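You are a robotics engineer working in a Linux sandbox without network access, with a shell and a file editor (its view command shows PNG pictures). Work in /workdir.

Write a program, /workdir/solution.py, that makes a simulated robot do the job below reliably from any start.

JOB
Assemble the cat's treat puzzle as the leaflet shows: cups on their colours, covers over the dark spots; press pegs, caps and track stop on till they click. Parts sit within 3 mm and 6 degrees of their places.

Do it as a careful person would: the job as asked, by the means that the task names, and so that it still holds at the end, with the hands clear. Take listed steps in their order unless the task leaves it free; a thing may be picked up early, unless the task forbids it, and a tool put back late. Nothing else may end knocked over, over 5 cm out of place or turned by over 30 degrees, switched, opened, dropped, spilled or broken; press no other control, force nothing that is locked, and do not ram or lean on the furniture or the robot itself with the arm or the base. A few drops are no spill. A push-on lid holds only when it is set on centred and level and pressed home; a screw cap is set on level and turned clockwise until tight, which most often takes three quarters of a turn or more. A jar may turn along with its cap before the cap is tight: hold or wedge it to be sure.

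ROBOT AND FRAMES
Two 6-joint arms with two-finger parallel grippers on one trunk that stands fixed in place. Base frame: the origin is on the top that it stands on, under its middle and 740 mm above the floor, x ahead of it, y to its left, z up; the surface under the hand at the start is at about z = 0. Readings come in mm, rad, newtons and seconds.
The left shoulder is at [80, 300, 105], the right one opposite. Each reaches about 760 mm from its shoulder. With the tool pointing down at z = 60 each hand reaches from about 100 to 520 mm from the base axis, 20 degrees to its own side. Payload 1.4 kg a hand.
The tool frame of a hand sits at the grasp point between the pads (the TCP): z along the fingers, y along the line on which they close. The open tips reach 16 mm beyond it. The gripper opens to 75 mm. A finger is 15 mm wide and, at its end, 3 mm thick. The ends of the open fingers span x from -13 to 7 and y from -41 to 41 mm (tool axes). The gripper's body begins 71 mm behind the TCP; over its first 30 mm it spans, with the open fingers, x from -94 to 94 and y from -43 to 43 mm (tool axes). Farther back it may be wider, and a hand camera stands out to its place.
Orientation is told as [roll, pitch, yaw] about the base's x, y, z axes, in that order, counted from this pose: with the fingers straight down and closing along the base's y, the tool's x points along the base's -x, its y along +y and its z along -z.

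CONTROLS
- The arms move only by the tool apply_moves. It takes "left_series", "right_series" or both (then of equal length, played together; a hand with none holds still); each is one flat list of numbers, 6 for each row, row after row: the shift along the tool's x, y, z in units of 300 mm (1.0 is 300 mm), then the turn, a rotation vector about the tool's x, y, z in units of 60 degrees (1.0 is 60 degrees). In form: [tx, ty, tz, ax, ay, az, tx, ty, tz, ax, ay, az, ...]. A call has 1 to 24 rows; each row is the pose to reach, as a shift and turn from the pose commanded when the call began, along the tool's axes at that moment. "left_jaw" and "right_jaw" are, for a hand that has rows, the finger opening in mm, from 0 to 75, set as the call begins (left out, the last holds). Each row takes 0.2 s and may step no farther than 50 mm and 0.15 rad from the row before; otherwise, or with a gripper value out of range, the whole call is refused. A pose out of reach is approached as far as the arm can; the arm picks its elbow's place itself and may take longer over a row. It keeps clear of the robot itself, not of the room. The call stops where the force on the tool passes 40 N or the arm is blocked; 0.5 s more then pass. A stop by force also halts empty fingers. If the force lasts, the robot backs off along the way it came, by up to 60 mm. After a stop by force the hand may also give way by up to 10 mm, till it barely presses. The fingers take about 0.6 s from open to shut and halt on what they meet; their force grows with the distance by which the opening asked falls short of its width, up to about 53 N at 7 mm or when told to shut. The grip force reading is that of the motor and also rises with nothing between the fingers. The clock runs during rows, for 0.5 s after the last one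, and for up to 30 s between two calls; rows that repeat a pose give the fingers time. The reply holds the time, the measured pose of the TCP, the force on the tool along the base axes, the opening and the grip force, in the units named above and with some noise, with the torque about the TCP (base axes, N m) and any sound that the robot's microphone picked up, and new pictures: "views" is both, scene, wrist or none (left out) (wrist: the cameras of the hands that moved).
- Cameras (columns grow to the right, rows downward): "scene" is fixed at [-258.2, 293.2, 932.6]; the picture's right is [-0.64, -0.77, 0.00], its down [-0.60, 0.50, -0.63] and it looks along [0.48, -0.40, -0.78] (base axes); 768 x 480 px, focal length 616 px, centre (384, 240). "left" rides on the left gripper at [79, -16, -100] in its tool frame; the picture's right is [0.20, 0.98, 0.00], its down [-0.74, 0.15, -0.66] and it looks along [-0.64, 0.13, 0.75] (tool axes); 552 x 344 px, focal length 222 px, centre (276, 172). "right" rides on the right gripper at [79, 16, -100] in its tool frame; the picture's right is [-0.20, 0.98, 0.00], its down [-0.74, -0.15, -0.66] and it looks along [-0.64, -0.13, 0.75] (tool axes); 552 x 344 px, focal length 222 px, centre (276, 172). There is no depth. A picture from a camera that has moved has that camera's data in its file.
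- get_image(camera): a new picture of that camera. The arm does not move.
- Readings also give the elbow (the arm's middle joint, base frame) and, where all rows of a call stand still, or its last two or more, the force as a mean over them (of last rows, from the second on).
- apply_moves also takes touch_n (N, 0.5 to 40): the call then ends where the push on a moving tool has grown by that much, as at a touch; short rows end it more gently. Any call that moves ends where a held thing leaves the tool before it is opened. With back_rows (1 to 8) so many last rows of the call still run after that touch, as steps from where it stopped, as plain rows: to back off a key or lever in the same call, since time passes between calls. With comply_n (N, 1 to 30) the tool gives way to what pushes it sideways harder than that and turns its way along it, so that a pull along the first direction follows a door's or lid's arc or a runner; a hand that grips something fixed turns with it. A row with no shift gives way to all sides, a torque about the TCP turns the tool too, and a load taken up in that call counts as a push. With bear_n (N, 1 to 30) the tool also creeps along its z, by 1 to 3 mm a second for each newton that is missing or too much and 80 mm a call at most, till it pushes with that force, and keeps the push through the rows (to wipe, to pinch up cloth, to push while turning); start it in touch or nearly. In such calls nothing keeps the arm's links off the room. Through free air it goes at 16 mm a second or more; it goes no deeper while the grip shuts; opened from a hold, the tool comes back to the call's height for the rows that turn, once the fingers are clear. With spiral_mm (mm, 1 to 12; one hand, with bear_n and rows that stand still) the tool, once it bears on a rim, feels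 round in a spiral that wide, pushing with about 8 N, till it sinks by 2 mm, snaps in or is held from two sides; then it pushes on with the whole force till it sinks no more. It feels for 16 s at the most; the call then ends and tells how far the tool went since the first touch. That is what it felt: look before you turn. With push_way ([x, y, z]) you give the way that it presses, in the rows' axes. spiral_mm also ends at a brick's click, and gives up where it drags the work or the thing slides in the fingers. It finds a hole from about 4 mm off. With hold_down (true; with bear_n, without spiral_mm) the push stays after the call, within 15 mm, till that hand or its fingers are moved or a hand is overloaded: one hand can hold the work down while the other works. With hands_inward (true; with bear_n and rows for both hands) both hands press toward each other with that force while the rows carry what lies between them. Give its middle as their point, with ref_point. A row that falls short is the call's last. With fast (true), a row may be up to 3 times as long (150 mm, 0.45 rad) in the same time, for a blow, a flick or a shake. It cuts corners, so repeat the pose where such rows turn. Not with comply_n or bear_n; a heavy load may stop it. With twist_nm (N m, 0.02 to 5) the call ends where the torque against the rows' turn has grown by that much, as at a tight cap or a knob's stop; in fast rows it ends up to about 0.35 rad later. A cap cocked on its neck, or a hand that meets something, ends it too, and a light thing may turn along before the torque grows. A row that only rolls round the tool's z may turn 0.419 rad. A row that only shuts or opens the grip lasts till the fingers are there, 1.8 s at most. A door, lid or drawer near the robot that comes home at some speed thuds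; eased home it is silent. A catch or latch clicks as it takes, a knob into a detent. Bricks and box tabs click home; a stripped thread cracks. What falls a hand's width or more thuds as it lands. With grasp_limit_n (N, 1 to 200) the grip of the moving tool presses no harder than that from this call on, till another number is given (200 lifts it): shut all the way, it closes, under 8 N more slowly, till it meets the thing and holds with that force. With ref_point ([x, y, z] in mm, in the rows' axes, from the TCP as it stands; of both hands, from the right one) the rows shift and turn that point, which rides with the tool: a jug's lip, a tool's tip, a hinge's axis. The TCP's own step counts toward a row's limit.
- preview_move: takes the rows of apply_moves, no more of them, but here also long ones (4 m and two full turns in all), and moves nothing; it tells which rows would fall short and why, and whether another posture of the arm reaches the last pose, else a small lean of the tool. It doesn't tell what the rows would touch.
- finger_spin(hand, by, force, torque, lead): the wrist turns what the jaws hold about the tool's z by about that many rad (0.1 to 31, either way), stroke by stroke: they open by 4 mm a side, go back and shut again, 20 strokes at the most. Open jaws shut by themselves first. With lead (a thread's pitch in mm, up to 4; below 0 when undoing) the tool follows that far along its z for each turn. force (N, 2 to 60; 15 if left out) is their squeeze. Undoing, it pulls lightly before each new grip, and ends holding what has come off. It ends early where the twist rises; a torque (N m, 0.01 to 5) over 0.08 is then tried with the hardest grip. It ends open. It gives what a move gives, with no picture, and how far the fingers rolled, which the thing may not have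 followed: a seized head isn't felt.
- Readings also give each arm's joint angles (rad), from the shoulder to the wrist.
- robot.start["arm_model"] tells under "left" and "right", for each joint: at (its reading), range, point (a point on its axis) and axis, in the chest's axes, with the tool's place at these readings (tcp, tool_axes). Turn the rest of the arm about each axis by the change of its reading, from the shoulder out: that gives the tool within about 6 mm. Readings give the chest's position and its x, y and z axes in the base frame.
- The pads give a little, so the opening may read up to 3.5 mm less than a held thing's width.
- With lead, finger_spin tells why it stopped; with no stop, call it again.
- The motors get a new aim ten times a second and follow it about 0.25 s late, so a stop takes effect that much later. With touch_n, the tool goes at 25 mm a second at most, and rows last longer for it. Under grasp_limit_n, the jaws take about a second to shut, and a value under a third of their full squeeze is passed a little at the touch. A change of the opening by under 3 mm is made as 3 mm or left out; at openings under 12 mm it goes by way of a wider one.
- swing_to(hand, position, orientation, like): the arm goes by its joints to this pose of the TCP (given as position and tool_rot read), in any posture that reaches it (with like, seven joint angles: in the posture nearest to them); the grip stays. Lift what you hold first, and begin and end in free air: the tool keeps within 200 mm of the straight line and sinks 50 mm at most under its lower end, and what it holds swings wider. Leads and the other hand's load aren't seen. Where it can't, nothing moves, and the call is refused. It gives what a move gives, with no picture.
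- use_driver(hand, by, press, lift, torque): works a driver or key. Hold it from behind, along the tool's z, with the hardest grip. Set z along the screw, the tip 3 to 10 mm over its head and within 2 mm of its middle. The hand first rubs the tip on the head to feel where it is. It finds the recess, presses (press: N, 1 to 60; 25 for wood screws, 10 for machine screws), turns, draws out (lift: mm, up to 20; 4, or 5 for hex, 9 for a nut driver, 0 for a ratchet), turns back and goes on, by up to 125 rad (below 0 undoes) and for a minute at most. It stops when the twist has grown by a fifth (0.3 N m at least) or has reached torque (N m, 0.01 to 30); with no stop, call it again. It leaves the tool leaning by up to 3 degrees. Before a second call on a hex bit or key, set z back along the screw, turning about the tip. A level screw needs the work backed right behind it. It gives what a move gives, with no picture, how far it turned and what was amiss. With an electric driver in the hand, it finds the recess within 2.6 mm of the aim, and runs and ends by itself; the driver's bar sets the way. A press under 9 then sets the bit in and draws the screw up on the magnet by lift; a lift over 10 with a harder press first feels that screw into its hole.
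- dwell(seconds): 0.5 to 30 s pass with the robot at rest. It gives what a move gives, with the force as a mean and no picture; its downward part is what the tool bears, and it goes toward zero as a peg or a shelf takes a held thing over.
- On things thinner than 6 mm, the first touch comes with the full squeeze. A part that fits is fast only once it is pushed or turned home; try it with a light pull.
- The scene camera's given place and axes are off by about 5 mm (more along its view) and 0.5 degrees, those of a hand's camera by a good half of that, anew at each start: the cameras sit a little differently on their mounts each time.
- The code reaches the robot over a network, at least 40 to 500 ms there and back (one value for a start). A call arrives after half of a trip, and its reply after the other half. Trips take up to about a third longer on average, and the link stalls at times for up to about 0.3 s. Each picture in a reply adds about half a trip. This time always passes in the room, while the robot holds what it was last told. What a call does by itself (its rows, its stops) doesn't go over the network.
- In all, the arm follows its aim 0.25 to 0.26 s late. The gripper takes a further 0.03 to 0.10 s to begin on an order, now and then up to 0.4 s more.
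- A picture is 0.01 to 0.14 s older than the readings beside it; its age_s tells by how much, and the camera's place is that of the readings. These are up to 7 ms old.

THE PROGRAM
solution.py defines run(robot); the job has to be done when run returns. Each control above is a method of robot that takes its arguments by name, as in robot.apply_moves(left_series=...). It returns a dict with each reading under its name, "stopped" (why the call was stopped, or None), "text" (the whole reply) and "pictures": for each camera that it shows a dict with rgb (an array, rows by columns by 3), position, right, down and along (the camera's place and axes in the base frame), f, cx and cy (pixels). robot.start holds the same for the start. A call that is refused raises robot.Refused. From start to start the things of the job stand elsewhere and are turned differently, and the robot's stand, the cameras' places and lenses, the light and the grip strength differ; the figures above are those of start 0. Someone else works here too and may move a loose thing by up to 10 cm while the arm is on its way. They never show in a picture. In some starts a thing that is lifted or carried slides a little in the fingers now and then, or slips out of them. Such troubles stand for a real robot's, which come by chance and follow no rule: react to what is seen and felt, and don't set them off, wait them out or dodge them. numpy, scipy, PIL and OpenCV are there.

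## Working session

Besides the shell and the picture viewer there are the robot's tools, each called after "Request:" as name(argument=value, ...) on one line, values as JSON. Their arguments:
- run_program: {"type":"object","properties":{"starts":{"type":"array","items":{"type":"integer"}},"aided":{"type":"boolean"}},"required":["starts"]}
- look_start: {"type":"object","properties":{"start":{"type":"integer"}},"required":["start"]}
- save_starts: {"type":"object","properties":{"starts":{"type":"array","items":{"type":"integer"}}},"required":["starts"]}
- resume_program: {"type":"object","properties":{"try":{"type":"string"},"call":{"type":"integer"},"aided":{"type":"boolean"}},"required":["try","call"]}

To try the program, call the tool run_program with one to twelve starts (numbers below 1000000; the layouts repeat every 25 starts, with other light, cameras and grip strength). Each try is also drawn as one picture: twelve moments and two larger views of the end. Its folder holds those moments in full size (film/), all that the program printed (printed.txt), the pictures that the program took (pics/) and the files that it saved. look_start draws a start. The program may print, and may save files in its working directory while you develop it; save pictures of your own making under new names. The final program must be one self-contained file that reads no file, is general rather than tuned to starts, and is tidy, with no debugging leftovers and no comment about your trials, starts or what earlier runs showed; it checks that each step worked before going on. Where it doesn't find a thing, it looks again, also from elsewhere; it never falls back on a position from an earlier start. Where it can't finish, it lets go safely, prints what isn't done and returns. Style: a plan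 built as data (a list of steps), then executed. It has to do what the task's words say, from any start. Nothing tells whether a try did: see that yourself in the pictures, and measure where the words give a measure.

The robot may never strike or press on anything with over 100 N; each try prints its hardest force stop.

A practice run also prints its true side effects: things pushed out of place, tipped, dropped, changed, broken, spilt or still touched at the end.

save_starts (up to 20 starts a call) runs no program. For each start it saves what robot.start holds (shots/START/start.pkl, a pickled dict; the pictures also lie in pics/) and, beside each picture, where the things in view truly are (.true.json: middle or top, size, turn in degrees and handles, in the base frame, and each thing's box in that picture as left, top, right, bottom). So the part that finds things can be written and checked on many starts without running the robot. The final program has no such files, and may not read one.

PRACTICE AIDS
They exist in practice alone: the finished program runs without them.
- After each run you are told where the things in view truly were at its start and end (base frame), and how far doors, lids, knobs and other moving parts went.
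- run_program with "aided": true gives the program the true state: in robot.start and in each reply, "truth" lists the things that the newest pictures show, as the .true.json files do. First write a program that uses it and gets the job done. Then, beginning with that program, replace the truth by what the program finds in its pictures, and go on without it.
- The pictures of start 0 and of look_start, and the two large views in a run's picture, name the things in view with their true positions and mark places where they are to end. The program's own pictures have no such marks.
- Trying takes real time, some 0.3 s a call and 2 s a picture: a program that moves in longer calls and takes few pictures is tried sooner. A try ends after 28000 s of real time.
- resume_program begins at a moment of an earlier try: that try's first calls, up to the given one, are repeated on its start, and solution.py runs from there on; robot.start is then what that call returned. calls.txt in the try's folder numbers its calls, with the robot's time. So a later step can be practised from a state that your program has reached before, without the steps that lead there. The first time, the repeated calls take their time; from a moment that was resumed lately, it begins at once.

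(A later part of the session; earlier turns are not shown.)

```bash
cd /workdir; cat src/spot.py src/debug.py; cat dev_stub.py drop_stub.py resume_stub.py; cat tmp/sub.py tmp/st.py tmp/ds.py tmp/rc.py tmp/d.sh
```

```text
from world import *

# ---------------------------------------------------------------- spotting loose parts
KIND_OF = {"teal": "slider", "black": "stop", "purple": "cover", "white": "cap", "orange": "peg", **dict.fromkeys(WELLS, "cup")}


def rod(a, b, radius):
    """A box round the line from a to b: its pose and half sizes."""
    along = unit(np.subtract(b, a) + 1e-6)
    across = unit(np.cross(along, (0.3, 0.9, 0.1)))
    return pose(np.add(a, b) / 2, np.c_[across, np.cross(along, across), along]), (radius, radius, np.linalg.norm(np.subtract(b, a)) / 2 + radius / 2)


def scenery(world, hand, q):
    """Boxes round the robot and the leaflet."""
    boxes = [rod((28, 0, 0), (-112, 0, 400), 32), rod((0, 0, 0), (0, 0, 60), 52)]
    boxes += [(t @ pose(rotation=rot(1, deg(28))) @ pose((0, 0, 150)), (7, 215, 154)) for t in world.leaflet]
    for name, base in ARM_BASE.items():
        shoulder, elbow, knuckle, tool = world.gauge.frames(name, q if name == hand else PARKED)
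        boxes += [(pose((*base, 0)), (43, 106, 12)), rod((*base, 20), (*base, 110), 52), rod(shoulder, elbow, 45), rod(elbow, knuckle, 50)]
        if name != hand:
            boxes.append(rod(knuckle, tool[:3, 3], 95))
    return boxes


def behind(picture, camera, boxes):
    """Which pixels look at one of the boxes."""
    rays = picture.rays(np.stack(np.meshgrid(np.arange(0.5, picture.width, 2), np.arange(0.5, picture.height, 2)), -1)).astype(np.float32)
    hit = np.zeros(rays.shape[:2], bool)
    for t, half in boxes:
        local = inv(t) @ camera
        ways = rays @ local[:3, :3].T.astype(np.float32) + 1e-9
        ends = [(side * np.array(half) - local[:3, 3]).astype(np.float32) / ways for side in (-1, 1)]
        hit |= np.maximum(np.minimum(*ends).max(-1), 0) < np.maximum(*ends).min(-1)
    return cv2.resize(hit.astype(np.uint8), (picture.width, picture.height), interpolation=cv2.INTER_NEAREST)


def on_plane(picture, camera, pixel, height):
    way = camera[:3, :3] @ picture.rays(pixel)
    return camera[:3, 3] + way * (height - camera[2, 3]) / min(way[2], -1e-3)


def colour_mask(picture, colour, hidden):
    """The pixels that may belong to a part of this colour; white and black are judged against their surroundings."""
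    if colour not in ("white", "black"):
        return (likeness(picture.hsv, colour) > 0.4) & (hidden == 0)
    value = picture.hsv[..., 2]
    grey = cv2.inpaint(cv2.resize((value * 255).astype(np.uint8), None, fx=0.25, fy=0.25), hidden[::4, ::4], 2, cv2.INPAINT_TELEA)
    ratio = value * 255 / (cv2.resize(cv2.medianBlur(grey, 25), value.shape[::-1]) + 1.0)
    if colour == "white":
        mask = (ratio > 1.1) & (picture.hsv[..., 1] < 0.33)
    else:
        mask = (ratio < 0.55) & (picture.hsv[..., 1] * value < 0.1)
    return cv2.morphologyEx((mask & (hidden == 0)).astype(np.uint8), cv2.MORPH_OPEN, np.ones((3, 3), np.uint8)) > 0


def overlap(picture, part, seen_at, blob, hidden, corner):
    """How well the part's shadow image covers a blob in a window, and how far the blob's middle lies from its middle."""
    drawn = np.zeros(blob.shape, np.uint8)
    for shape in part.shapes:
        if shape.solid:
            pixels = picture.hull(carry(seen_at, shape.points))[1] - corner
            cv2.fillConvexPoly(drawn, np.round(pixels * 8).astype(np.int32), 1, shift=3)
    whole = drawn.sum()
    drawn = (drawn > 0) & (hidden == 0)
    if drawn.sum() < max(0.45 * whole, 8):
        return 0.0, np.zeros(2)
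    return (drawn & blob).sum() / (drawn | blob).sum(), (np.argwhere(blob).mean(0) - np.argwhere(drawn).mean(0))[::-1]


def ways_to_lie(world, picture, part, pixel, fallen):
    """The poses in which a part may lie whose middle shows at this pixel, each with the level that it lies on."""
    camera = picture.stance.camera()
    for level in (0.0, BOARD_TOP, WELL_FLOOR)[:3 if fallen else 1]:
        for t in part.rests(fallen, level):
            middle = carry(t, part.centre)
            place = on_plane(picture, camera, pixel, middle[2])
            if not fallen or level in world.levels_at(place):
                yield shifted(t, place - middle), level


def board_masks(world, picture, colour, marked):
    """The pixels of mounted parts and, if `marked`, of the board's marks in this colour; and those that show plain wood."""
    eye = inv(picture.stance.camera()) @ world.gauge.board()

    def cover(bodies):
        return cv2.dilate(picture.cover([carry(eye, points) for points in bodies]), np.ones((5, 5), np.uint8)) > 0

    mounted = [carry(p.t, s.points) for p in world.parts if p.mounted and (p.kind, colour) != ("cover", "white") for s in p.shapes]
    marks = [s.points for s in BOARD if marked and s.colour == {"black": "brown"}.get(colour, colour)]
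    board = cover([BOARD[0].points])
    bare = board & ~cover([s.points for s in BOARD[1:]] + mounted) & (picture.hidden == 0)
    hue, sat, val = np.moveaxis(picture.hsv - (np.median(picture.hsv[bare], 0) if bare.sum() > 200 else 999), -1, 0)
    return cover(mounted + marks), board & (np.abs(hue) < 4.5) & (sat > -0.13) & (val > -0.3)


def match_blob(world, picture, part, blob, hidden, corner, fallen):
    """Give the part the pose that best explains a blob in a window of the picture, and rate it; False if none does."""
    camera, tries = picture.stance.camera(), []
    pixel = np.argwhere(blob).mean(0)[::-1] + corner
    for t, level in ways_to_lie(world, picture, part, pixel, fallen):
        middle, off = carry(t, part.centre), overlap(picture, part, inv(camera) @ t, blob, hidden, corner)[1]
        t = shifted(t, on_plane(picture, camera, pixel + off, middle[2]) - middle)
        tries.append((overlap(picture, part, inv(camera) @ t, blob, hidden, corner)[0], t, level))
    tries.sort(key=lambda o: -o[0])
    options = []
    for score, t, level in tries[:4]:
        if score > max(0.4, tries[0][0] - 0.1):
            options.append((world.sight_lying(picture, part.shapes, t, 5), 1.0, level))
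            options += [(fit, 0.75, level) for fit in world.sight_propped(picture, part, part.shapes + part.marks, t)] if level else []
    if options:
        fit, trust, level = max(options, key=lambda o: o[1] * o[0].agree * o[0].share)
        match = overlap(picture, part, fit.t, blob, hidden, corner)[0]
        part.t, part.far, part.views = fit.pose, np.linalg.norm(carry(fit.t, part.centre)), [picture] * fallen
        part.worth = ramp(match, 0.3 if part.kind == "cup" else 0.4, 0.8) * ramp(fit.share, 0.3, 0.8)
        part.worth = trust * ramp(part.worth, 0.3, 1) if level else part.worth
    return bool(options)


def part_masks(world, picture, colour, hidden, fallen):
    """Pairs of the pixels that may show a loose part of this colour and the pixels that can't tell."""
    for marked in (True, False)[:1 + (fallen and colour in WELLS)]:
        alike, wood = board_masks(world, picture, colour, marked) if fallen else (np.False_, np.False_)
        mask = colour_mask(picture, colour, (hidden | alike).astype(np.uint8)) & ~wood
        yield mask, hidden | alike
        for limit in (23, 20) * (fallen and colour == "orange"):  # shaded wood comes close to it
            yield mask & (picture.hsv[..., 0] - 8 * ramp(picture.hsv[..., 2], 0.45, 0.85) < limit), hidden | alike


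def spot(world, picture, colours, fallen=False):
    """The loose parts of these colours that a picture shows; with `fallen`, in any way of lying and on the board too."""
    camera, board = picture.stance.camera(), world.gauge.board()
    boxes = scenery(world, picture.stance.hand, picture.stance.joints())
    boxes += [] if fallen else [(board @ pose((0, 0, -14)), (184, 104, 18)), (board @ pose((-88, TRACK, 5)), (94, 32, 8))]
    hidden, found = (picture.hidden | behind(picture, camera, boxes)) > 0, []
    for colour, mask, unseen in [(colour, *masks) for colour in colours for masks in part_masks(world, picture, colour, hidden, fallen)]:
        count, labels, stats, middles = cv2.connectedComponentsWithStats(cv2.morphologyEx(mask.astype(np.uint8), cv2.MORPH_CLOSE, np.ones((3, 3), np.uint8)))
        unseen, labels = np.pad(unseen, 60, constant_values=True), np.pad(labels, 60)
        for n in range(1, count):
            part = Part(KIND_OF[colour], colour)
            place = on_plane(picture, camera, middles[n], BOARD_TOP + 12)
            place = place if fallen and BOARD_TOP in world.levels_at(place) else on_plane(picture, camera, middles[n], 12)
            far, scale = np.linalg.norm(place - camera[:3, 3]), picture.f / carry(inv(camera), place)[2]
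            size = stats[n, 4] / scale ** 2 / np.ptp(part.points, axis=0)[[0, 2]].prod()
            if far < 520 and camera[2, 3] - place[2] + 12 > 0.33 * far and -60 < place[0] < 725 and 0.2 < size < 4 and stats[n, 4] > 30:
                corner, pad = stats[n, :2], min(int(25 * scale), 60)
                window = np.s_[corner[1] + 60 - pad:corner[1] + 60 + stats[n, 3] + pad, corner[0] + 60 - pad:corner[0] + 60 + stats[n, 2] + pad]
                found += [part] * match_blob(world, picture, part, labels[window] == n, unseen[window], corner - pad, fallen)
    found.sort(key=lambda part: -part.worth)
    return [part for n, part in enumerate(found) if not any(p.colour == part.colour and np.linalg.norm(p.middle() - part.middle()) < 17 for p in found[:n])]


def wrong_way_round(picture, part, seen_at):
    """Whether the end of a round part that faces the camera belies its pose: one end has a dark hole, the other none."""
    hollow, rings = (part.length, ((3, 6, 9), (20.2, 20.8))) if part.kind == "cup" else (0, ((1, 2, 2.8), (6.3, 7)))
    for z, outward in ((0, -1), (part.length, 1)):
        middle, rim = [picture.project(carry(seen_at, lathe([(r, z) for r in radii], sides=16))) for radii in rings]
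        if -outward * unit(carry(seen_at, (0, 0, z))) @ seen_at[:3, 2] > 0.45 and picture.at(picture.blind, rim).mean() < 0.3:
            ratio = np.median(picture.at(picture.soft, middle).sum(1)) / np.median(picture.at(picture.soft, rim).sum(1) + 1e-3)
            dbg("end", z, "ratio %.2f" % ratio)  #D
            return ratio > 0.85 if z == hollow else ratio < (0.45 if part.kind == "stop" else 0.7)
    return False


def tally(sightings, colour, others):
    """Gather the sightings of one colour into parts, the surest first, leaving out those where another part lies."""
    groups = []
    for part in sorted((p for p in sightings if p.colour == colour), key=lambda p: -p.worth):
        near = [g for g in groups if np.linalg.norm(g[0].middle() - part.middle()) < 22]
        if near:
            near[0].append(part)
        elif all(np.linalg.norm(p.middle() - part.middle()) > (p.width + part.width) * 0.55 for p in others):
            groups.append([part])
    parts = []
    for group in groups:
        weights = np.array([(p.worth + 0.01) / p.far ** 2 for p in group])
        axes = np.array([p.t[:3, 2 if p.round else 0] for p in group])
        best = group[(((axes @ axes.T > 0.95) + np.eye(len(group)) / 9) @ weights).argmax()]
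        part = Part(best.kind, colour, shifted(best.t, (np.average([p.middle() for p in group], 0, weights) - best.middle()) * (1, 1, 0)))
        part.worth, part.views = sum(p.worth for p in group), [view for p in group[:2] if p.worth > 0.2 for view in p.views]
        parts.append(part)
    return sorted(parts, key=lambda p: -p.worth)
"""development only"""
import sys,time,pickle,os,numpy as np
np.set_printoptions(precision=1,suppress=True,linewidth=200)
class _S: robot=None; f=None; n=0; only=None; pics=True
def dbg(*a):
    if _S.robot is None: return
    if _S.f is None: _S.f=open('dbg.txt','w',buffering=1)
    print('%d'%_S.robot.n,*[round(float(x),1) if isinstance(x,(float,np.floating)) else x for x in a],file=_S.f)
class _Log:
    def __init__(s,r): s._r=r; s.start=r.start; s.Refused=r.Refused; s.n=0; s.truth=r.start.get('truth'); s.out=open('calls.pkl','wb'); s.clock=0
    def __getattr__(s,name):
        f=getattr(s._r,name)
        def g(**k):
            try: o=f(**k)
            except s.Refused as e: dbg('REFUSED',name,e); raise
            s.n+=1; s.clock=o.get('clock',s.clock)
            s.truth=o.get('truth') or s.truth
            pickle.dump(dict(n=s.n,name=name,args=k,o={a:b for a,b in o.items() if a not in('pictures',)}),s.out); s.out.flush()
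            extra=' / '.join(l for l in o.get('text','').split('\n') if not l.startswith(('clock','left_','right_','chest','picture','left:','right:','scene:')) and l.strip())
            if o.get('stopped') or 'heard' in extra or 'out of reach' in extra: dbg('   !!',o.get('stopped') or '',extra[:200])
            return o
        return g
def dbg_wrap(r):
    _S.robot=_Log(r)
    if getattr(_S,'resume',None): _S.robot.start=pickle.load(open('/workdir/shots/0/start.pkl','rb'))
    return _S.robot
def dbg_plan(P): return [s for k,s in enumerate(P) if _S.only is None or k in _S.only]
def _shot(pic,items,tag):
    if not _S.pics or _S.robot is None: return
    import cv2; from see import outline,carry
    im=cv2.resize((pic.rgb*255).astype(np.uint8),None,fx=2,fy=2,interpolation=cv2.INTER_CUBIC)
    for S,t,hid in items:
        pts,n,o=outline(pic,S,t,hid)
        for p in pic.project(carry(t,pts)): cv2.circle(im,tuple(np.round((p+.5)*2-.5).astype(int).tolist()),0,(255,0,255),-1)
    os.makedirs('o',exist_ok=True); cv2.imwrite('o/%04d_%s.jpg'%(_S.robot.n,tag),im[::-1,::-1,::-1],[cv2.IMWRITE_JPEG_QUALITY,92])
def _keep(pic,tag,**k):
    if not _S.pics or _S.robot is None: return
    os.makedirs('k',exist_ok=True); st=pic.stance
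    pickle.dump(dict(rgb=(pic.rgb*255).round().astype(np.uint8),f=pic.f,centre=pic.centre,gripper=np.packbits(pic.blind>0),camera=st.camera(),mount=st.gauge.mount(st.hand),board=st.gauge.board(),truth=_S.robot.truth,**k),open('k/%04d_%s.pkl'%(_S.robot.n,tag),'wb'))
def _near(kind,c):
    T=[t for t in _S.robot.truth or [] if kind in t['name']]
    return min(T,key=lambda t:np.linalg.norm(np.array(t['centre'])-c)) if T else None
def _centre(part,t):
    from kin import carry
    return carry(t,(23*(part.kind=='cover'),0,part.length/2))
def _board():
    from kin import pose,rot
    b=_near('board',0); _S.B=pose((*b['centre'][:2],30),rot(2,np.radians(b['yaw']))) if b else getattr(_S,'B',None); return _S.B
def _true(part,c,goal):
    from kin import carry,inv
    t=_near(part.kind,c); B=_board()
    return 'true %s t%s'%(carry(inv(B),t['centre'])-_centre(part,goal),t['tilt'])+(' y%.0f'%((t['yaw']-np.degrees(np.arctan2(B[1,0],B[0,0]))+90)%180-90) if not part.round else '') if t and B is not None else ''
def dbg_true(F):
    H=F.hands
    return _true(H.part,_centre(H.part,H.arm.tool@H.held),H.part.goal) if H.part and _S.robot.truth else ''
def dbg_held(H,pic,shapes,near,fit):
    from see import untwist,inv,carry
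    from plan import PAD
    eye=inv(H.gauge.mount(H.arm.hand)); g=eye@H.sits; m=inv(eye)@fit.t@inv(H.sits)
    dbg('held %d/%d'%(near.agree,near.seen),carry(m,PAD)-PAD,np.degrees(untwist(m)[3:]),'SLID %d/%d'%(fit.agree,fit.seen) if fit is not near else '')
    _S.item=(shapes,fit.t,pic.blind); _shot(pic,[_S.item],'held'); _keep(pic,'held',kind=H.part.kind,colour=H.part.colour,guess=g,doubt=0)
def dbg_step(J,name):
    dbg('=====',name,'clock %.0f cpu %.0f'%(_S.robot.clock,time.process_time()))
    os.makedirs('s',exist_ok=True)
    class P(pickle.Pickler):
        def persistent_id(s,o): return 'robot' if o is _S.robot else 'start' if o is _S.robot.start else None
    f='s/%04d.pkl'%_S.robot.n
    if not os.path.exists(f):
        J.survey.__dict__.pop('take_stock',None)
        with open(f,'wb') as o: P(o).dump((J,name,{k:v for k,v in _S.robot.start.items()}))
def dbg_resume(J,P):
    if _S.only is not None: P[:]=[s for k,s in enumerate(P) if k in _S.only]+[]
    left=list(P)
    if not getattr(_S,'resume',None): return J,left
    class U(pickle.Unpickler):
        def persistent_load(s,k): return _S.robot if k=='robot' else _S.robot.start
    J,name,start=U(open(_S.resume,'rb')).load(); _S.robot.start=start; _S.robot.n=int(_S.resume[-8:-4]); J.survey.take_stock=lambda c:None
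    return J,left[[s[0] for s in left].index(name):]
def dbg_end(J): dbg('END clock %.0f cpu %.0f'%(_S.robot.clock,time.process_time()))
def dbg_board(F,pic,fit,reach):
    from find import BOARD
    dbg('board %d/%d'%(fit.agree,fit.seen),reach or '',F.gauge.x[-3:]*(1,1,57.3))
    if F.hands.part or not fit.trusted: _shot(pic,[(BOARD,fit.t,pic.hidden)]+[_S.item]*bool(F.hands.part),'held')
def dbg_part(J,pic,part,fits,f):
    c=_centre(part,f.pose); t=_near(part.kind,c) if _S.robot else None
    dbg('part',['%d/%d'%(f.agree,f.seen) for f in fits],(f.pose-part.t)[:3,3],'axis %.0f'%np.degrees(np.arctan2(*f.pose[1::-1,2 if abs(f.pose[2,2])<.7 else 0])),('true',c-t['centre'],t['yaw'],t['tilt']) if t else '')
    _shot(pic,[(part.shapes,f.t,pic.blind)],'part'); _keep(pic,'part',kind=part.kind,colour=part.colour,guess=part.t,t=f.t)
def dbg_done(J,pic,part,fit,edges,col):
    from see import inv,carry; from find import BOARD
    B=J.world.gauge.board()
    dbg('DONE %d/%d c%.2f'%(fit.agree,fit.seen,col),carry(inv(B)@fit.pose,part.grip)-carry(part.goal,part.grip),_true(part,_centre(part,B@part.t),part.goal) if _S.robot.truth else '')
    _shot(pic,[(edges,fit.t,pic.blind),(BOARD,inv(pic.stance.camera())@B,pic.hidden)],'done'); _keep(pic,'done',kind=part.kind,colour=part.colour,guess=B@part.t)
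def dbg_stock(S):
    dbg('stock',' '.join('%s(%.0f,%.0f)%.1f'%(p.colour[:3],*p.middle()[:2],p.worth) for p in S.world.parts),len(S.views),'views clock %.0f cpu %.0f'%(_S.robot.clock,time.process_time()))
def dbg_trace(e):
    import traceback
    if isinstance(e,ValueError): dbg(''.join(traceback.format_exception(e)[-4:]))
import sys; sys.path.insert(0,'/workdir/src')
import debug, job
run=job.run
import sys; sys.path.insert(0,'/workdir/src')
import debug, job, os
from job import *
from debug import dbg
start=int(os.getcwd().split('start')[-1]); rng=np.random.default_rng(start)
todo={f'slider {rng.integers(1,4)}','track stop',f'cover {rng.integers(1,3)}',f'cap {rng.integers(1,3)}',f'peg {rng.integers(1,4)}',f'peg {rng.integers(5,8)}',['red','yellow','green','blue'][rng.integers(4)]+' cup'}
job.ATTEMPTS=6
cur=[None]; hover=Fitter.hover; do=Job.do
def hover2(self,goal,offset,room):
    H=self.hands; arm=H.arm
    if cur[0] in todo:
        todo.discard(cur[0])
        if not arm.synced: arm.sync()
        path=room.route(Hull(arm.hand,arm.opening,H.held_bodies()),arm.q,self.gauge.joints(arm.hand,self.tool_for(goal,offset)))
        if path is not None:
            at=(inv(self.gauge.board())@self.gauge.tool(arm.hand,path)@H.held@np.r_[H.part.points.mean(0),1])[:,:3]
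            k=rng.choice(np.flatnonzero((np.abs(at[:,:2])<(185,105)).all(1)))
            arm.follow(path[:k+1]); arm.follow(path[k:k+2],jaw=H.width+25,rest=2); arm.follow(path[k:k+1],jaw=0,rest=3)
            dbg('INJECT',cur[0],at[k]); H.check_hold()
    return hover(self,goal,offset,room)
def do2(self,name,*a):
    cur[0]=name
    if name in failed: return True
    if not do(self,name,*a):
        failed.add(name); dbg('FAILED',name); self.world.parts=[p for p in self.world.parts if not p.lost and (p.mounted or p.failures<5)]
        self.refuted+= [p.middle() for p in self.world.parts if p.lost]
    return True
failed=set()
Fitter.hover=hover2; Job.do=do2
import builtins
job.print=lambda *a: None
def run(robot):
    job.run(robot); print('failed',failed)
import sys; sys.path.insert(0,'/workdir/src')
import debug, job, os, glob
from job import *
RUN,N,ONLY='033_start114',131,[3]
debug._S.resume=max(f for f in glob.glob(f'/workdir/runs/{RUN}/s/*.pkl') if int(f[-8:-4])<=N); debug._S.only=ONLY
orig=job.dbg_resume
def run(robot):
    reply=robot.start
    def res(J,P):
        J,left=orig(J,P); debug._S.robot.n=N
        for h,a in J.world.arms.items():
            a.read=joints_for(h,read_pose(reply,h)); a.synced=False; a.reply=dict(reply,pictures={}); a.aim=a.centred(); a.opening=a.jaw=reply[h+'_opening']
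        part=J.choose(left[0][1]); part.lost=True; part.failures=1
        J.hands.arm=max(J.world.arms.values(),key=lambda a:np.abs(a.read-PARKED).sum()); part.t=J.hands.arm.tool
        return J,left
    job.dbg_resume=res
    job.run(robot)
def sub(f,*pairs):
    f='/workdir/src/'+f; s=open(f).read()
    for a,b in pairs:
        assert s.count(a)==1,(f,s.count(a),a); s=s.replace(a,b)
    open(f,'w').write(s)
def cut(f,a,b,new):
    f='/workdir/src/'+f; s=open(f).read(); i=s.index(a); j=s.index(b,i) if b else len(s)
    open(f,'w').write(s[:i]+new+s[j:])
import sys,pickle; sys.path.insert(0,'/workdir/src')
from job import *
np.set_printoptions(precision=1,suppress=True,linewidth=200)
class Rb: pass
import __main__
class Refused(Exception): pass
__main__.Refused=Refused
def state(run,n):
    R=Rb(); R.start={}
    class U(pickle.Unpickler):
        def persistent_load(s,k): return R if k=='robot' else R.start
    J,name,start=U(open(f'/workdir/runs/{run}/s/{int(n):04d}.pkl','rb')).load(); R.start.update(start); return J
"dataset of search pictures after drops: cases(prefix) -> (run,n,name,J,pictures,truth)"
from st import *
from cl import calls
import glob,json,re,os
COL={s[0]:s[1] for s in PLAN}
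def index(run):
    return [(f,json.load(open(f))) for f in sorted(glob.glob(f'/workdir/runs/{run}/pics/*t.json'))]
def picture_at(J,run,C,n,I):
    d=C[n]; o=d['o']; h='left' if 'left_series' in d['args'] else 'right'
    arm=J.world.arms[h]; arm.read=joints_for(h,read_pose(o,h)); arm.slack=np.zeros(6); arm.opening=o[h+'_opening']
    T=read_pose(o,h); want=carry(T,(79,-16 if h=='left' else 16,-100))
    c=[(np.linalg.norm(np.array(j['position'])-want)+abs(int(os.path.basename(f).split('_')[0])-n)*.002,f,j) for f,j in I if h in f]
    e,f,j=min(c,key=lambda x:x[0]); assert e<4,e
    arm.reply=dict(o,pictures={h:dict(j,rgb=cv2.imread(f[:-4]+'png')[...,::-1].copy())})
    p=J.world.picture(arm); J.world.sight_board(p); return p
def refresh(J):
    for i,p in enumerate(J.world.parts):
        q=Part(p.kind,p.colour,p.t); q.__dict__.update({k:getattr(p,k) for k in('mounted','lost','fallen','goal','failures')}); J.world.parts[i]=q
def cases(prefix,key='INJECT',most=5):
    for d in sorted(glob.glob('/workdir/runs/'+prefix+'*')):
        run=d.split('/')[-1]; C=calls(run); I=index(run); L=open(d+'/dbg.txt').read().split('\n'); S=sorted(int(f[-8:-4]) for f in glob.glob(d+'/s/*.pkl'))
        name=None
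        for i,l in enumerate(L):
            if '=====' in l: name=re.search('===== (.*) clock',l).group(1); n0=int(l.split()[0])
            if key in l:
                n=int(l.split()[0]); J=state(run,n0); refresh(J); col=COL[name]; kind=KIND_OF[col]
                ns=[]
                for m in L[i+1:]:
                    if '=====' in m: break
                    if ' search ' in m and int(m.split()[0]) not in ns and C[int(m.split()[0])]['args'].get('views'): ns.append(int(m.split()[0]))
                    if ' take ' in m and ns and len(ns)>=most: break
                    if ' grasp ' in m: break
                ns=ns[:most]
                if not ns: continue
                known=[carry(J.world.gauge.board(),p.middle()) if p.mounted else p.middle() for p in J.world.parts if p.kind==kind]
                T=[t for k in range(n+1,min(n+120,max(C))) for t in (C[k]['o'].get('truth') or []) if kind in t['name'] and (kind!='cup' or col in t['name']) and C[k]['args'].get('views')
                   and all(np.linalg.norm((np.array(t['centre'])-q)[:2])>14 for q in known)]
                yield run,n,name,J,[picture_at(J,run,C,k,I) for k in ns],T[0] if T else None
if __name__=='__main__':
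    for run,n,name,J,P,t in cases('030'):
        B=J.world.gauge.board(); col=COL[name]
        S=[p for pic in P for p in spot(J.world,pic,[col],True)]
        F=tally(S,col,[p for p in J.world.loose()])
        c=np.array(t['centre']) if t else np.zeros(3)
        print(run[-2:],n,name,len(P),carry(inv(B),c).round() if t else None,t and t['tilt'],' '.join('%s%.2f'%('*' if np.linalg.norm(p.middle()-c)<25 else '',p.worth) for p in F[:4]))
"rc.py run:n ... : offline recognise on kept close pictures (guess as then, or from spot with S=1), then picks"
from ds import *
from g8 import pic_of
from vw import tile
from see import outline
import time
class St:
    def __init__(s,J,d): s.c=d['camera']; s.hand='left' if d['mount'][1,3]<0 else 'right'; s.g=J.world.gauge; s.q=s.g.joints(s.hand,s.c@inv(d['mount']))
    def camera(s,x=None): return s.c if x is None or x.ndim==1 else np.broadcast_to(s.c,x.shape[:-1]+(4,4))
    def joints(s,x=None): return s.q
def setup(run,n):
    f=glob.glob(f'/workdir/runs/{run}/k/{n:04d}_part.pkl')[0]; d=pickle.load(open(f,'rb'))
    J=state(run,max(k for k in (int(g[-8:-4]) for g in glob.glob(f'/workdir/runs/{run}/s/*.pkl')) if k<=n)); refresh(J)
    p=pic_of(d); p.stance=St(J,d); P=Part(d['kind'],d['colour'],d['guess']); return J,p,P,d
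if __name__=='__main__':
  ims=[]
  for a in sys.argv[1:]:
    run,n=a.split(':'); run='030_start'+run if len(run)<3 else run; J,p,P,d=setup(run,int(n)); P.fallen=True; t0=time.time(); msg=''
    try: J.recognise(P,p)
    except Trouble as e: msg=str(e)
    t1=time.time(); T=[t for t in d['truth'] if P.kind in t['name']]; t=min(T,key=lambda t:np.linalg.norm(np.array(t['centre'])-P.middle()))
    J.world.parts=[q for q in J.world.parts if q.mounted or np.linalg.norm(q.middle()-P.middle())>30]+[P]
    O=Transfer(J.world,P,goals_of(P)).picks(); o=min(O,key=lambda o:o[0]) if O else None
    print(a,msg,'err',P.middle()-t['centre'],'tilt %.0f/%d'%(np.degrees(np.arccos(P.t[2,2])),t['tilt']),'%.0fs+%.0fs'%(t1-t0,time.time()-t1),len(O),o and ('%.0f'%o[0],o[1],np.degrees(np.arcsin(o[2][2,:2])).round().tolist(),o[3:]))
    eye=inv(p.stance.camera()); px=p.project(carry(eye,P.middle())); h=60; z=2; m=int(2*h*z)
    im=cv2.warpAffine(p.rgb,np.array([[1/z,0,px[0]-h],[0,1/z,px[1]-h]]),(m,m),flags=cv2.WARP_INVERSE_MAP|cv2.INTER_CUBIC)
    for q in p.project(carry(eye@P.t,outline(p,P.edges,eye@P.t,p.blind)[0])): cv2.circle(im,tuple(np.round((q-px+h)*z).astype(int).tolist()),1,(0,1,0),-1)
    ims.append(im[::-1,::-1].copy())
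  tile(ims,5)
#!/bin/bash
# d.sh RUN a b [exclude-regex]
awk -v a=$2 -v b=$3 '$1>=a && $1<=b' /workdir/runs/$1/dbg.txt | grep -v "${4:-XXXX}" | sed 's/\[ */[/g; s/  */ /g; s/ \]/]/g; s/np.float64//g' | cut -c1-${W:-150}
```

```bash
cd /workdir; cat src/see.py; cat src/head.txt; cat tmp/v.py tmp/fin.py
```

```text
import cv2
from kin import *

# ---------------------------------------------------------------- pictures and outline fitting
HUES = {  # hue, half width of the hue band, least saturation, and how bright light shifts the hue and the saturation
    "red": (0, 10, 0.42, 0, 0), "orange": (19, 7, 0.64, 8, -0.1), "yellow": (45, 12, 0.58, 5, -0.1), "green": (128, 26, 0.33, 0, 0),
    "teal": (177, 18, 0.36, 0, 0), "blue": (222, 14, 0.46, 0, 0), "purple": (267, 22, 0.33, 0, 0)}


def ramp(x, low, high):
    return np.clip((x - low) / (high - low), 0, 1)


def hsv_of(rgb):
    return cv2.cvtColor(np.ascontiguousarray(rgb, np.float32).reshape(-1, 1, 3), cv2.COLOR_RGB2HSV).reshape(rgb.shape)


def likeness(hsv, colour):
    """From 0 to 1: how much these pixels look like the named colour."""
    hue, sat, val = np.moveaxis(hsv, -1, 0)
    if colour == "hollow":
        return np.ones_like(val)
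    if colour == "white":
        return ramp(sat, 0.34, 0.2) * ramp(val, 0.2, 0.35)
    if colour == "black":
        return ramp(val, 0.36, 0.22) * ramp(sat * val, 0.11, 0.06)
    if colour == "brown":
        return ramp(val, 0.88, 0.72) * ramp(np.abs((hue - 22 + 180) % 360 - 180), 35, 20) * ramp(sat, 0.1, 0.2)
    if colour == "wood":
        glare = ramp(val, 0.93, 0.99)
        return ramp(np.abs(hue - 33 - 9 * glare) - 9 * glare, 16, 11) * ramp(sat + 0.06 * glare, 0.17, 0.29) * ramp(val, 0.03, 0.07)
    centre, width, least, drift, fade = HUES[colour]
    bright = ramp(val, 0.45, 0.85)
    off = np.abs((hue - centre - drift * bright + 180) % 360 - 180)
    return ramp(off, width + 4, width - 1) * ramp(sat - fade * bright, least - 0.07, least + 0.05) * ramp(val, 0.03, 0.07)


class Picture:
    """One picture with its lens data; `place` is the camera's pose in the base frame as it is read."""

    def __init__(self, shot):
        self.rgb = shot["rgb"].astype(np.float32) / 255
        self.soft = cv2.GaussianBlur(self.rgb, (0, 0), 0.6)
        self.hsv = hsv_of(self.soft)
        self.f, self.centre = shot["f"], np.array([shot["cx"], shot["cy"]]) - 0.5
        axes = Rotation.from_matrix(np.c_[shot["right"], shot["down"], shot["along"]]).as_matrix()
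        self.place = pose(shot["position"], axes)
        self.height, self.width = self.rgb.shape[:2]
        self.hidden = self.blind = np.zeros((self.height, self.width), np.uint8)

    def project(self, points):
        return points[..., :2] / np.maximum(points[..., 2:], 8.0) * self.f + self.centre

    def rays(self, pixels):
        pixels = np.asarray(pixels, float)
        return np.concatenate([(pixels - self.centre) / self.f, np.ones(pixels.shape[:-1] + (1,))], -1)

    def inside(self, pixels, margin=0):
        return ((pixels >= margin) & (pixels <= np.array([self.width, self.height]) - 1 - margin)).all(-1)

    def at(self, image, pixels):
        p = np.round(pixels).astype(int)
        return image[np.clip(p[..., 1], 0, self.height - 1), np.clip(p[..., 0], 0, self.width - 1)]

    def sample(self, pixels):
        p = pixels.astype(np.float32)
        return cv2.remap(self.soft, p[..., 0], p[..., 1], cv2.INTER_LINEAR, borderMode=cv2.BORDER_REPLICATE)

    def hull(self, points):
        """Indices and pixels of the outline of a convex body given in the camera's frame."""
        pixels = self.project(points)
        order = cv2.convexHull(pixels.astype(np.float32), returnPoints=False)[:, 0]
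        return order, pixels[order]

    def cover(self, bodies):
        """How many of these convex bodies (camera frame) cover each pixel."""
        count = np.zeros((self.height, self.width), np.uint8)
        for points in bodies:
            if points[:, 2].max() > 8:
                corners = self.hull(points)[1]
                low = np.maximum(corners.min(0), 0).astype(int)
                high = np.minimum(corners.max(0) + 2, (self.width, self.height)).astype(int)
                if (high > low).all():
                    patch = np.zeros((high - low)[::-1], np.uint8)
                    cv2.fillConvexPoly(patch, np.round((corners - low) * 8).astype(np.int32), 1, shift=3)
                    count[low[1]:high[1], low[0]:high[0]] += patch
        return count

    def coloured(self, shapes, t, colour):
        """How much of what shows of the shapes at the pose t (camera frame) has this colour."""
        body = self.cover([carry(t, s.points) for s in shapes]) > self.blind * 9
        return likeness(self.hsv[body], colour).mean() if body.sum() > 1 else 0.0


class Shape:
    """A convex body or a flat mark, with its colour and the colour that surrounds it where these are known."""

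    def __init__(self, points, colour, around=None, solid=True, weight=1.0):
        self.points, self.colour, self.around = np.asarray(points, float), colour, around
        self.solid, self.weight = solid, weight


def lathe(profile, centre=(0, 0), sides=28):
    """Corners of a round body from (radius, z) pairs."""
    a = np.arange(sides) * 2 * np.pi / sides
    grow = 2 / (1 + np.cos(np.pi / sides))
    return np.array([(centre[0] + grow * r * np.cos(t), centre[1] + grow * r * np.sin(t), z) for r, z in profile for t in a])


def block(xs, ys, zs):
    return np.array([(x, y, z) for x in xs for y in ys for z in zs], float)


def in_front(points, depth, near=25):
    """The corners of that part of a convex body which lies before the camera."""
    front = depth >= near
    share = ((depth[front, None] - near) / (depth[front, None] - depth[~front]))[..., None]
    return np.r_[points[front], (points[front, None] + share * (points[~front] - points[front, None])).reshape(-1, 3)]


def outline(picture, shapes, t, hidden, spacing=2.5):
    """Visible outline samples of the shapes at the pose t: points in their frame, image normals, shape numbers."""
    bodies = [carry(t, s.points) for s in shapes]
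    count = picture.cover([b for b, s in zip(bodies, shapes) if s.solid])
    points, normals, owners = [np.zeros((0, 3))], [np.zeros((0, 2))], [np.zeros(0, int)]
    for n, (shape, body) in enumerate(zip(shapes, bodies)):
        if shape.weight == 0 or body[:, 2].max() < 30:
            continue
        own = shape.points if body[:, 2].min() > 25 else in_front(shape.points, body[:, 2])
        body = carry(t, own)
        order, corners = picture.hull(body)
        if len(order) < 3 or (corners.max(0) < 0).any() or (corners.min(0) > (picture.width, picture.height)).any():
            continue
        step = np.roll(corners, -1, 0) - corners
        length = np.maximum(np.linalg.norm(step, axis=1), 1e-6)
        ends = np.cumsum(length)
        along = np.linspace(0, ends[-1], int(np.clip(ends[-1] / spacing, 8, 3000)), endpoint=False)
        k = np.searchsorted(ends, along, side="right")
        a, b = order[k], order[(k + 1) % len(order)]
        part = 1 - (ends[k] - along) / length[k]
        part = part * body[a, 2] / np.maximum(part * body[a, 2] + (1 - part) * body[b, 2], 1e-6)
        p = own[a] + part[:, None] * (own[b] - own[a])
        normal = np.c_[step[k, 1], -step[k, 0]] / length[k, None]
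        pixels = picture.project(carry(t, p))
        keep = picture.inside(pixels, 3) & (picture.at(hidden, pixels) == 0)
        if shape.colour == "hollow":  # a mouth in the top face
            keep &= unit(inv(t)[:3, 3] - own.mean(0))[2] > 0.25
        else:
            keep &= picture.at(count, pixels + 2.2 * normal) == 0
            keep &= shape.solid or picture.at(count, pixels - 2.0 * normal) == 0
        keep &= np.cumsum(keep) % (keep.sum() // 140 + 1) == 0
        points.append(p[keep])
        normals.append(normal[keep])
        owners.append(np.full(keep.sum(), n))
    return np.concatenate(points), np.concatenate(normals), np.concatenate(owners)


def edge_scores(picture, shapes, pixels, normals, owners, reach):
    """For steps of half a pixel along each normal: how well an edge of the expected colours fits there."""
    steps = np.arange(-2 * reach - 4, 2 * reach + 5) / 2
    rgb = picture.sample(pixels[:, None] + steps[:, None] * normals[:, None])
    hsv = hsv_of(rgb)
    slope = np.linalg.norm(rgb[:, 5:-3] - rgb[:, 3:-5], axis=-1) / (0.25 + (hsv[:, :-8, 2] + hsv[:, 8:, 2]) / 2)
    fits = np.zeros(slope.shape, np.float32)
    kinds = [(s.colour, s.around) for s in shapes]
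    for colour, around in set(kinds):
        rows = np.array([k == (colour, around) for k in kinds])[owners]
        inner, outer = hsv[rows, :-8], hsv[rows, 8:]
        like = likeness(hsv[rows], colour) if colour else None
        if colour is None:
            fit = 0.4
        elif colour in ("brown", "black", "hollow"):
            fit = like[:, :-8] * ramp(inner[..., 2] / (outer[..., 2] + 1e-3), 0.85, 0.68)
        elif colour == "white" and around is None:
            lighter = np.maximum(ramp(inner[..., 2] - outer[..., 2], 0.0, 0.06), ramp(outer[..., 1] - inner[..., 1], 0.1, 0.2))
            fit = like[:, :-8] * np.maximum(lighter, 0.3)
        else:
            fit = np.maximum(like[:, :-8] * (1 - 0.9 * like[:, 8:]), 0.3 * (reach <= 2 and around is None))
        fits[rows] = fit * (likeness(outer, around) if around else 1)
    return steps[4:-4], slope, fits


def find_edges(picture, shapes, pixels, normals, owners, reach):
    """The offset along each normal to its best edge, and how good that edge is."""
    steps, slope, fits = edge_scores(picture, shapes, pixels, normals, owners, reach)
    peak = np.zeros(slope.shape, bool)
    peak[:, 1:-1] = (slope[:, 1:-1] >= slope[:, :-2]) & (slope[:, 1:-1] > slope[:, 2:])
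    quality = np.sqrt(ramp(slope, 0.015, 0.25)) * fits * peak
    best = np.clip((quality * (1 - 0.45 * (steps / reach) ** 2)).argmax(1), 1, len(steps) - 2)
    rows = np.arange(len(best))
    before, here, after = slope[rows, best - 1], slope[rows, best], slope[rows, best + 1]
    fine = np.clip(0.5 * (before - after) / np.minimum(before - 2 * here + after, -1e-6), -0.5, 0.5)
    return steps[best] + fine / 2, quality[rows, best]


class Fit:
    """A fitted pose in the camera's frame, its covariance (own frame), and how much of the outline bears it out."""

    def __init__(self, t, cov, borne_out, owners):
        self.t, self.cov, self.borne_out, self.owners = t, cov, borne_out, owners
        self.agree, self.seen = int(borne_out.sum()), len(owners)
        self.share = self.agree / max(self.seen, 1)


def fit_outline(picture, shapes, guess, spread, reaches=(6, 4, 2.5, 2), start=None, hidden=None, noise=1.2):
    """Move the shapes onto their edges; `spread` is the guess's covariance. Blur may widen all outlines alike."""
    hidden = picture.hidden if hidden is None else hidden
    prior = np.diag([0.4 ** -2] * 7)
    prior[:6, :6] = np.linalg.inv(spread)
    t, wider = (guess if start is None else start), 0.0
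    weights = np.array([s.weight for s in shapes])
    for reach in reaches:
        points, normals, owners = outline(picture, shapes, t, hidden)
        seen = len(points)
        if seen < 6:
            return Fit(t, spread, np.zeros(seen, bool), owners)
        pixels = picture.project(carry(t, points))
        offsets, quality = find_edges(picture, shapes, pixels, normals, owners, reach)
        edges = pixels + offsets[:, None] * normals
        for width in (reach, reach / 2, max(reach / 4, 0.5)):
            seen_at = carry(t, points)
            miss = ((edges - picture.project(seen_at)) * normals).sum(1) - wider
            pull = np.c_[normals, -(normals * seen_at[:, :2]).sum(1) / seen_at[:, 2]] * (picture.f / seen_at[:, 2:]) @ t[:3, :3]
            jacobian = np.c_[pull, np.cross(points, pull), np.ones(seen)]
            w = weights[owners] * ramp(quality, 0.05, 0.6) / (1 + (miss / width) ** 2) ** 2 / noise ** 2
            info = prior + jacobian.T @ (w[:, None] * jacobian)
            step = np.linalg.solve(info, jacobian.T @ (w * miss) - prior @ np.r_[untwist(inv(guess) @ t), wider])
            t, wider = t @ twist(step[:6]), wider + step[6]
    return Fit(t, np.linalg.inv(info)[:6, :6], (np.abs(miss) < 1.1) & (quality > 0.15), owners)


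def slide_onto_edges(picture, shapes, t, reach, hidden=None, turns=(0.0,)):
    """Shift and turn the shapes across the picture, by up to `reach` pixels, to where their outline fits best."""
    points, normals, owners = outline(picture, shapes, t, picture.hidden if hidden is None else hidden, 3.5)
    if len(points) < 6:
        return t
    seen_at = carry(t, points)
    pixels = picture.project(seen_at)
    _, slope, fits = edge_scores(picture, shapes, pixels, normals, owners, reach)
    quality = cv2.GaussianBlur((np.sqrt(ramp(slope, 0.015, 0.25)) * fits).astype(np.float32), (11, 1), 1 + reach / 10)
    line = np.linspace(-reach, reach, 2 * min(int(reach), 14) + 1)
    shifts = np.stack(np.meshgrid(line, line), -1).reshape(-1, 2)
    shifts = shifts[np.hypot(*shifts.T) <= reach]
    middle = seen_at.mean(0)
    options = []
    for turn in turns:
        turned = pose(middle) @ twist(np.r_[0, 0, 0, turn * unit(middle)]) @ pose(-middle)
        flow = picture.project(carry(turned, seen_at)) - pixels
        index = np.clip(np.round(2 * (shifts @ normals.T + (flow * normals).sum(1) + reach)).astype(int), 0, 4 * reach)
        total = quality[np.arange(len(points)), index].sum(1)
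        options.append((total.max(), shifts[total.argmax()], turned))
    _, shift, turned = max(options, key=lambda o: o[0])
    return shifted(turned @ t, np.r_[shift * middle[2] / picture.f, 0])
"""Assembles the cat's treat puzzle.

The hands' cameras calibrate the arms on the board and find the loose parts. The steps of PLAN are then done in the
leaflet's order: a part is fetched (stood up or handed over by way of the table where need be), guided to its place by
sight, felt into it, and checked by its click or in a picture. A step that goes wrong is begun anew from what is seen."""
from contextlib import suppress

import cv2
import numpy as np
from scipy.ndimage import minimum_filter1d, uniform_filter1d
from scipy.spatial.transform import Rotation
"v.py RUN cols halfsize zoom n1 n2 ... : raw crops round the part (k/*.pkl); prefix o = overlay"
import sys,glob,pickle; sys.path.insert(0,'/workdir/src')
from vw import *
def kept(run,n):
    f=sorted(glob.glob(f'/workdir/runs/{run}/k/{int(n):04d}_*'))[0]; return f,pickle.load(open(f,'rb'))
def centre(d):
    p=Part(d['kind'],d['colour']); t=d.get('t',d['guess'] if 'doubt' in d else inv(d['camera'])@d['guess']); c=carry(t,p.points.mean(0)); return c[:2]/c[2]*d['f']+d['centre']
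if __name__=='__main__':
    run,cols,h,z=sys.argv[1],int(sys.argv[2]),int(sys.argv[3]),float(sys.argv[4]); ims=[]; gam=float(os.environ.get('G',1))
    for a in sys.argv[5:]:
        if '_' in a: run=a; continue
        f,d=kept(run,a.lstrip('o')); px=centre(d); im=d['rgb']; s=1
        if a[0]=='o': im=cv2.imread(f.replace('/k/','/o/').replace('.pkl','.jpg'))[::-1,::-1,::-1]; s=2
        M=np.array([[s/z,0,(px[0]-h)*s],[0,s/z,(px[1]-h)*s]]); n=int(2*h*z)
        im=(cv2.warpAffine(im.copy(),M,(n,n),flags=cv2.WARP_INVERSE_MAP|cv2.INTER_CUBIC)[::-1,::-1]/255.).astype(np.float32)**gam; im=im.copy()
        cv2.putText(im,run[-2:]+' '+f.split('/')[-1][:-4],(2,12),0,.4,(1,1,0)); ims.append(im)
    tile(ims,cols)
"fin.py RUN-prefix: last true errors of each goal (aided runs)"
from cl import *
from job import PLAN,Part,KIND_OF
import glob,re
for d in sorted(glob.glob('/workdir/runs/'+sys.argv[1]+'*')):
    run=d.split('/')[-1]; C=calls(run); B=None; last={}
    for n,c in C.items():
        T=c['o'].get('truth') or []
        for t in T:
            if 'board' in t['name']: B=pose((*t['centre'][:2],30),rot(2,deg(t['yaw']))); by=t['yaw']
        for name,col,place,_,_ in PLAN:
            k=KIND_OF[col]; P=Part(k,col); g=np.add(place,(23*(k=='cover'),0,P.length/2))
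            for t in T:
                if k in t['name'] and B is not None:
                    e=carry(inv(B),t['centre'])-g
                    if np.linalg.norm(e[:2])<15: last[name]=(e,(t['yaw']-by+90)%180-90 if not P.round else t['tilt'])
    out=[]
    for name,(e,a) in last.items():
        if np.linalg.norm(e[:2])>1.9 or abs(e[2])>1.2 or abs(a)>2.5: out.append(f'{name} {e} {a}')
    s=open(d+'/dbg.txt').read()
    print(run,len(last),'calls',len(C),'aimed',s.count('aimed'),'troubles',s.count('TROUBLE'),'|',' ; '.join(out))
```

```bash
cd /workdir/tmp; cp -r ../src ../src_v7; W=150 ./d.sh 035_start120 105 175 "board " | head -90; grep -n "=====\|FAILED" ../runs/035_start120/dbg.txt
```

```text
106 slider down -3.4
107 held 100/134 [-0. -0. -0.1] [-0. -0. -0.3] 
107 shoved 105.1 0.0 [105.5 -2.6 -0.7] true [105.5 -1.9 0.] t1 y1
109 held 85/123 [-0.1 -0. -0.1] [-0. -0. -0.1] 
109 shoved 92.1 0.0 [92.9 0.4 -0.9] true [93.3 0.5 0.] t0 y1
110 held 77/115 [-0.1 -0.1 -0.2] [0. -0. -0.] 
110 shoved 80.9 0.0 [80.8 0.3 -1.] true [80.3 0.8 0.] t0 y1
111 held 82/107 [0.1 -0.2 -0.1] [0.1 0. -0.1] 
111 shoved 68.8 0.0 [70.8 0. -1.2] true [70.3 0.2 0.] t0 y1
112 held 73/81 [0. -0.1 -0.1] [0.1 0. -0.1] 
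112 shoved 45.8 0.0 [46.4 0. -0.9] true [46.3 -0. 0.] t0 y1
113 held 68/81 [0. -0.1 -0.1] [0. 0. -0.2] 
113 shoved 21.4 0.0 [20.8 0.3 -1.1] true [20.2 0.6 0.] t0 y1
114 held 71/81 [0. -0.1 -0.1] [0. 0. -0.4] 
114 shoved 0.0 0.0 [1.2 -0.2 -0.2] true [1.2 0.6 1.] t0 y1
115 held 71/81 [0.1 -0.1 -0.1] [0. 0. -0.4] 
115 shoved -0.7 0.0 [0.5 -0.2 -0.3] true [0.2 0.6 1.] t0 y1
117 DONE 74/95 c0.92 [0.8 -0.8 -0.] true [0.2 0.6 0.] t0 y0
117 ===== slider 3 clock 389 cpu 73
117 take right cost 5.5 lean 15 roll 0 open 32 [344.7 -713.4 15.9] 0
118 part ['74/81', '73/81', '53/84', '54/84'] [0.5 2.7 -0.6] axis 85 ('true', array([-6.8, 1.3, -0.7]), -95.0, 0)
123 grasp [0.8 -0.1 1.1] opening 17.1 50.0
124 held 15/89 [-0. 0. -0.] [-0. -0. -0.] 
126 held 31/89 [0. -0. -0.] [0. -0. 0.1] 
129 slider down -2.8
130 held 43/117 [0. -0. 0.] [0. -0. 0.] 
130 shoved 60.5 0.0 [58.9 -0.4 1.] true [61.9 -1.9 3.] t1 y-29
131 held 44/106 [-0. -0. -0.] [0. -0. -0.] 
131 shoved 47.5 0.0 [49. 2.2 0.9] true [51.7 0.6 3.] t1 y-29
132 held 47/109 [0. -0.1 0.] [0. 0. -0.2] 
132 shoved 37.0 0.0 [48.9 1.3 -0.4] true [50.8 -0.4 2.] t2 y-30
133 held 45/105 [0.1 0. 0.1] [-0. 0. 0.1] 
133 shoved 50.9 0.0 [50.3 -1.9 -1.2] true [52.9 -3.3 1.] t1 y-29
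134 held 43/99 [0.1 -0. 0.1] [0. 0. -0.] 
134 shoved 38.3 0.0 [47.6 -0.7 -0.7] true [49.9 -2.5 1.] t2 y-30
135 held 45/107 [0. -0. 0.] [-0. -0. 0.1] 
135 shoved 49.6 0.0 [49. -1.6 -1.1] true [51.9 -3.4 1.] t1 y-28
137 DONE 71/128 c0.61 [49.8 -0.2 0.] true [51.9 -3.4 0.] t0 y-28
138 DONE 77/137 c0.88 [50.4 -2.5 0.] true [51.9 -3.4 0.] t0 y-28
141 grasp [0.2 0.5 -0.] opening 16.7 49.9
142 held 38/91 [-0.1 -0. -0.1] [0. 0. -0.1] 
142 shoved 38.5 0.0 [50.4 -1. 0.9] true [50.8 -0.4 1.] t2 y-24
143 held 26/90 [-0.1 -0. -0.1] [0. 0. -0.2] 
143 shoved 52.4 0.0 [50.7 -0.6 0.1] true [51.8 -0.4 0.] t0 y-23
144 held 36/90 [-0.1 0. -0.1] [-0. -0. 0.] 
144 shoved 38.7 0.0 [50.7 -0.5 1.3] true [51.8 -0.4 1.] t3 y-23
145 held 37/90 [-0.1 -0. -0.1] [0. 0. -0.1] 
145 shoved 52.7 0.0 [52.3 1.5 0.2] true [53.7 1.7 0.] t0 y-23
147 DONE 60/139 c0.90 [52.7 -1.1 0.] true [53.7 1.7 0.] t0 y-23
147 TROUBLE the part is still off its place
150 DONE 80/144 c0.89 [52.3 1.1 0.] true [53.7 1.7 0.] t0 y-23
152 grasp [0.4 -0.7 1.1] opening 16.7 50.4
153 held 45/92 [-0.1 -0. -0.1] [0. 0. -0.1] 
153 shoved 40.5 0.0 [51.4 0.7 1.1] true [51.7 1.6 1.] t2 y-23
154 held 44/97 [-0.2 0. -0.2] [-0. 0. 0.2] 
154 shoved 53.4 0.0 [51.7 0.5 0.3] true [52.7 0.7 0.] t1 y-22
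155 held 44/97 [-0.2 0. -0.2] [-0. 0. 0.3] 
155 shoved 39.7 0.0 [51.2 0. 1.3] true [51.7 0.6 1.] t2 y-23
156 held 30/97 [-0.1 -0. -0.1] [0. -0. -0.] 
156 shoved 53.2 0.0 [51.2 -0.2 0.3] true [52.7 0.7 0.] t1 y-22
158 DONE 67/140 c0.90 [51. -0.2 0.] true [52.7 0.7 0.] t0 y-22
158 TROUBLE the part is still off its place
161 DONE 76/149 c0.90 [52.4 0.5 -0.] true [52.7 0.7 0.] t0 y-22
163 grasp [1.3 -0.7 0.3] opening 16.7 49.9
164 held 55/131 [0.2 0. 0.1] [0. 0. -0.] 
164 shoved 60.5 0.0 [57.5 -0.1 -0.3] true [57.8 -1.1 0.] t0 y-24
165 held 53/126 [0.1 -0. 0.] [0. 0. 0.] 
165 shoved 47.5 0.0 [51.7 0.3 0.1] true [51.8 -0.4 1.] t1 y-25
166 held 47/120 [0.2 -0. 0.1] [0. 0.1 -0.1] 
166 shoved 39.7 0.0 [51.2 -2.3 0.8] true [49.9 -2.5 1.] t3 y-25
167 held 49/126 [0.1 0. 0.1] [-0. 0. -0.] 
167 shoved 53.2 0.0 [51.3 -1.2 0.] true [51.8 -1.4 0.] t1 y-25
168 held 43/120 [0. 0. 0.] [-0. 0. -0.] 
168 shoved 39.3 0.0 [51. -2.4 1.] true [50.9 -2.4 1.] t3 y-25
169 held 44/126 [0.2 -0. 0.1] [0. 0. -0.] 
169 shoved 53.0 0.0 [51.3 -1.5 -0.1] true [51.8 -1.4 0.] t1 y-25
171 DONE 88/147 c0.89 [51.2 -2.2 -0.] true [51.8 -1.4 0.] t0 y-25
171 TROUBLE the part is still off its place
174 DONE 72/136 c0.89 [50. -2.3 -0.] true [51.8 -1.4 0.] t0 y-25
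17:38 ===== slider 1 clock 148 cpu 29
80:96 ===== slider 2 clock 333 cpu 68
114:117 ===== slider 3 clock 389 cpu 73
302:222 FAILED slider 3
303:222 ===== track stop clock 625 cpu 97
429:378 FAILED track stop
430:378 ===== cover 1 clock 1165 cpu 180
449:393 ===== cover 2 clock 1197 cpu 184
500:458 FAILED cover 2
501:458 ===== cap 1 clock 1425 cpu 263
585:556 ===== cap 2 clock 1819 cpu 330
592:568 FAILED cap 2
593:568 ===== peg 1 clock 1862 cpu 356
669:673 ===== peg 2 clock 2128 cpu 393
704:719 ===== peg 3 clock 2233 cpu 399
747:773 ===== peg 4 clock 2360 cpu 407
789:831 ===== peg 5 clock 2492 cpu 414
821:866 ===== peg 6 clock 2573 cpu 418
880:942 ===== peg 7 clock 2766 cpu 443
917:977 FAILED peg 7
918:977 ===== red cup clock 2847 cpu 465
936:996 ===== yellow cup clock 2889 cpu 468
976:1046 ===== green cup clock 3021 cpu 482
993:1063 ===== blue cup clock 3059 cpu 485
1012:1082 ===== slider 1 clock 3102 cpu 489
1015:1083 ===== slider 2 clock 3108 cpu 489
1018:1084 ===== cover 1 clock 3111 cpu 490
1021:1085 ===== cap 1 clock 3116 cpu 491
1022:1085 ===== peg 1 clock 3116 cpu 491
1023:1085 ===== peg 2 clock 3116 cpu 491
1024:1085 ===== peg 3 clock 3116 cpu 491
1025:1085 ===== peg 4 clock 3116 cpu 491
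1026:1085 ===== peg 5 clock 3116 cpu 491
1027:1085 ===== peg 6 clock 3116 cpu 491
1028:1085 ===== red cup clock 3116 cpu 491
1029:1085 ===== yellow cup clock 3116 cpu 491
1030:1085 ===== green cup clock 3116 cpu 491
1031:1085 ===== blue cup clock 3116 cpu 491
```

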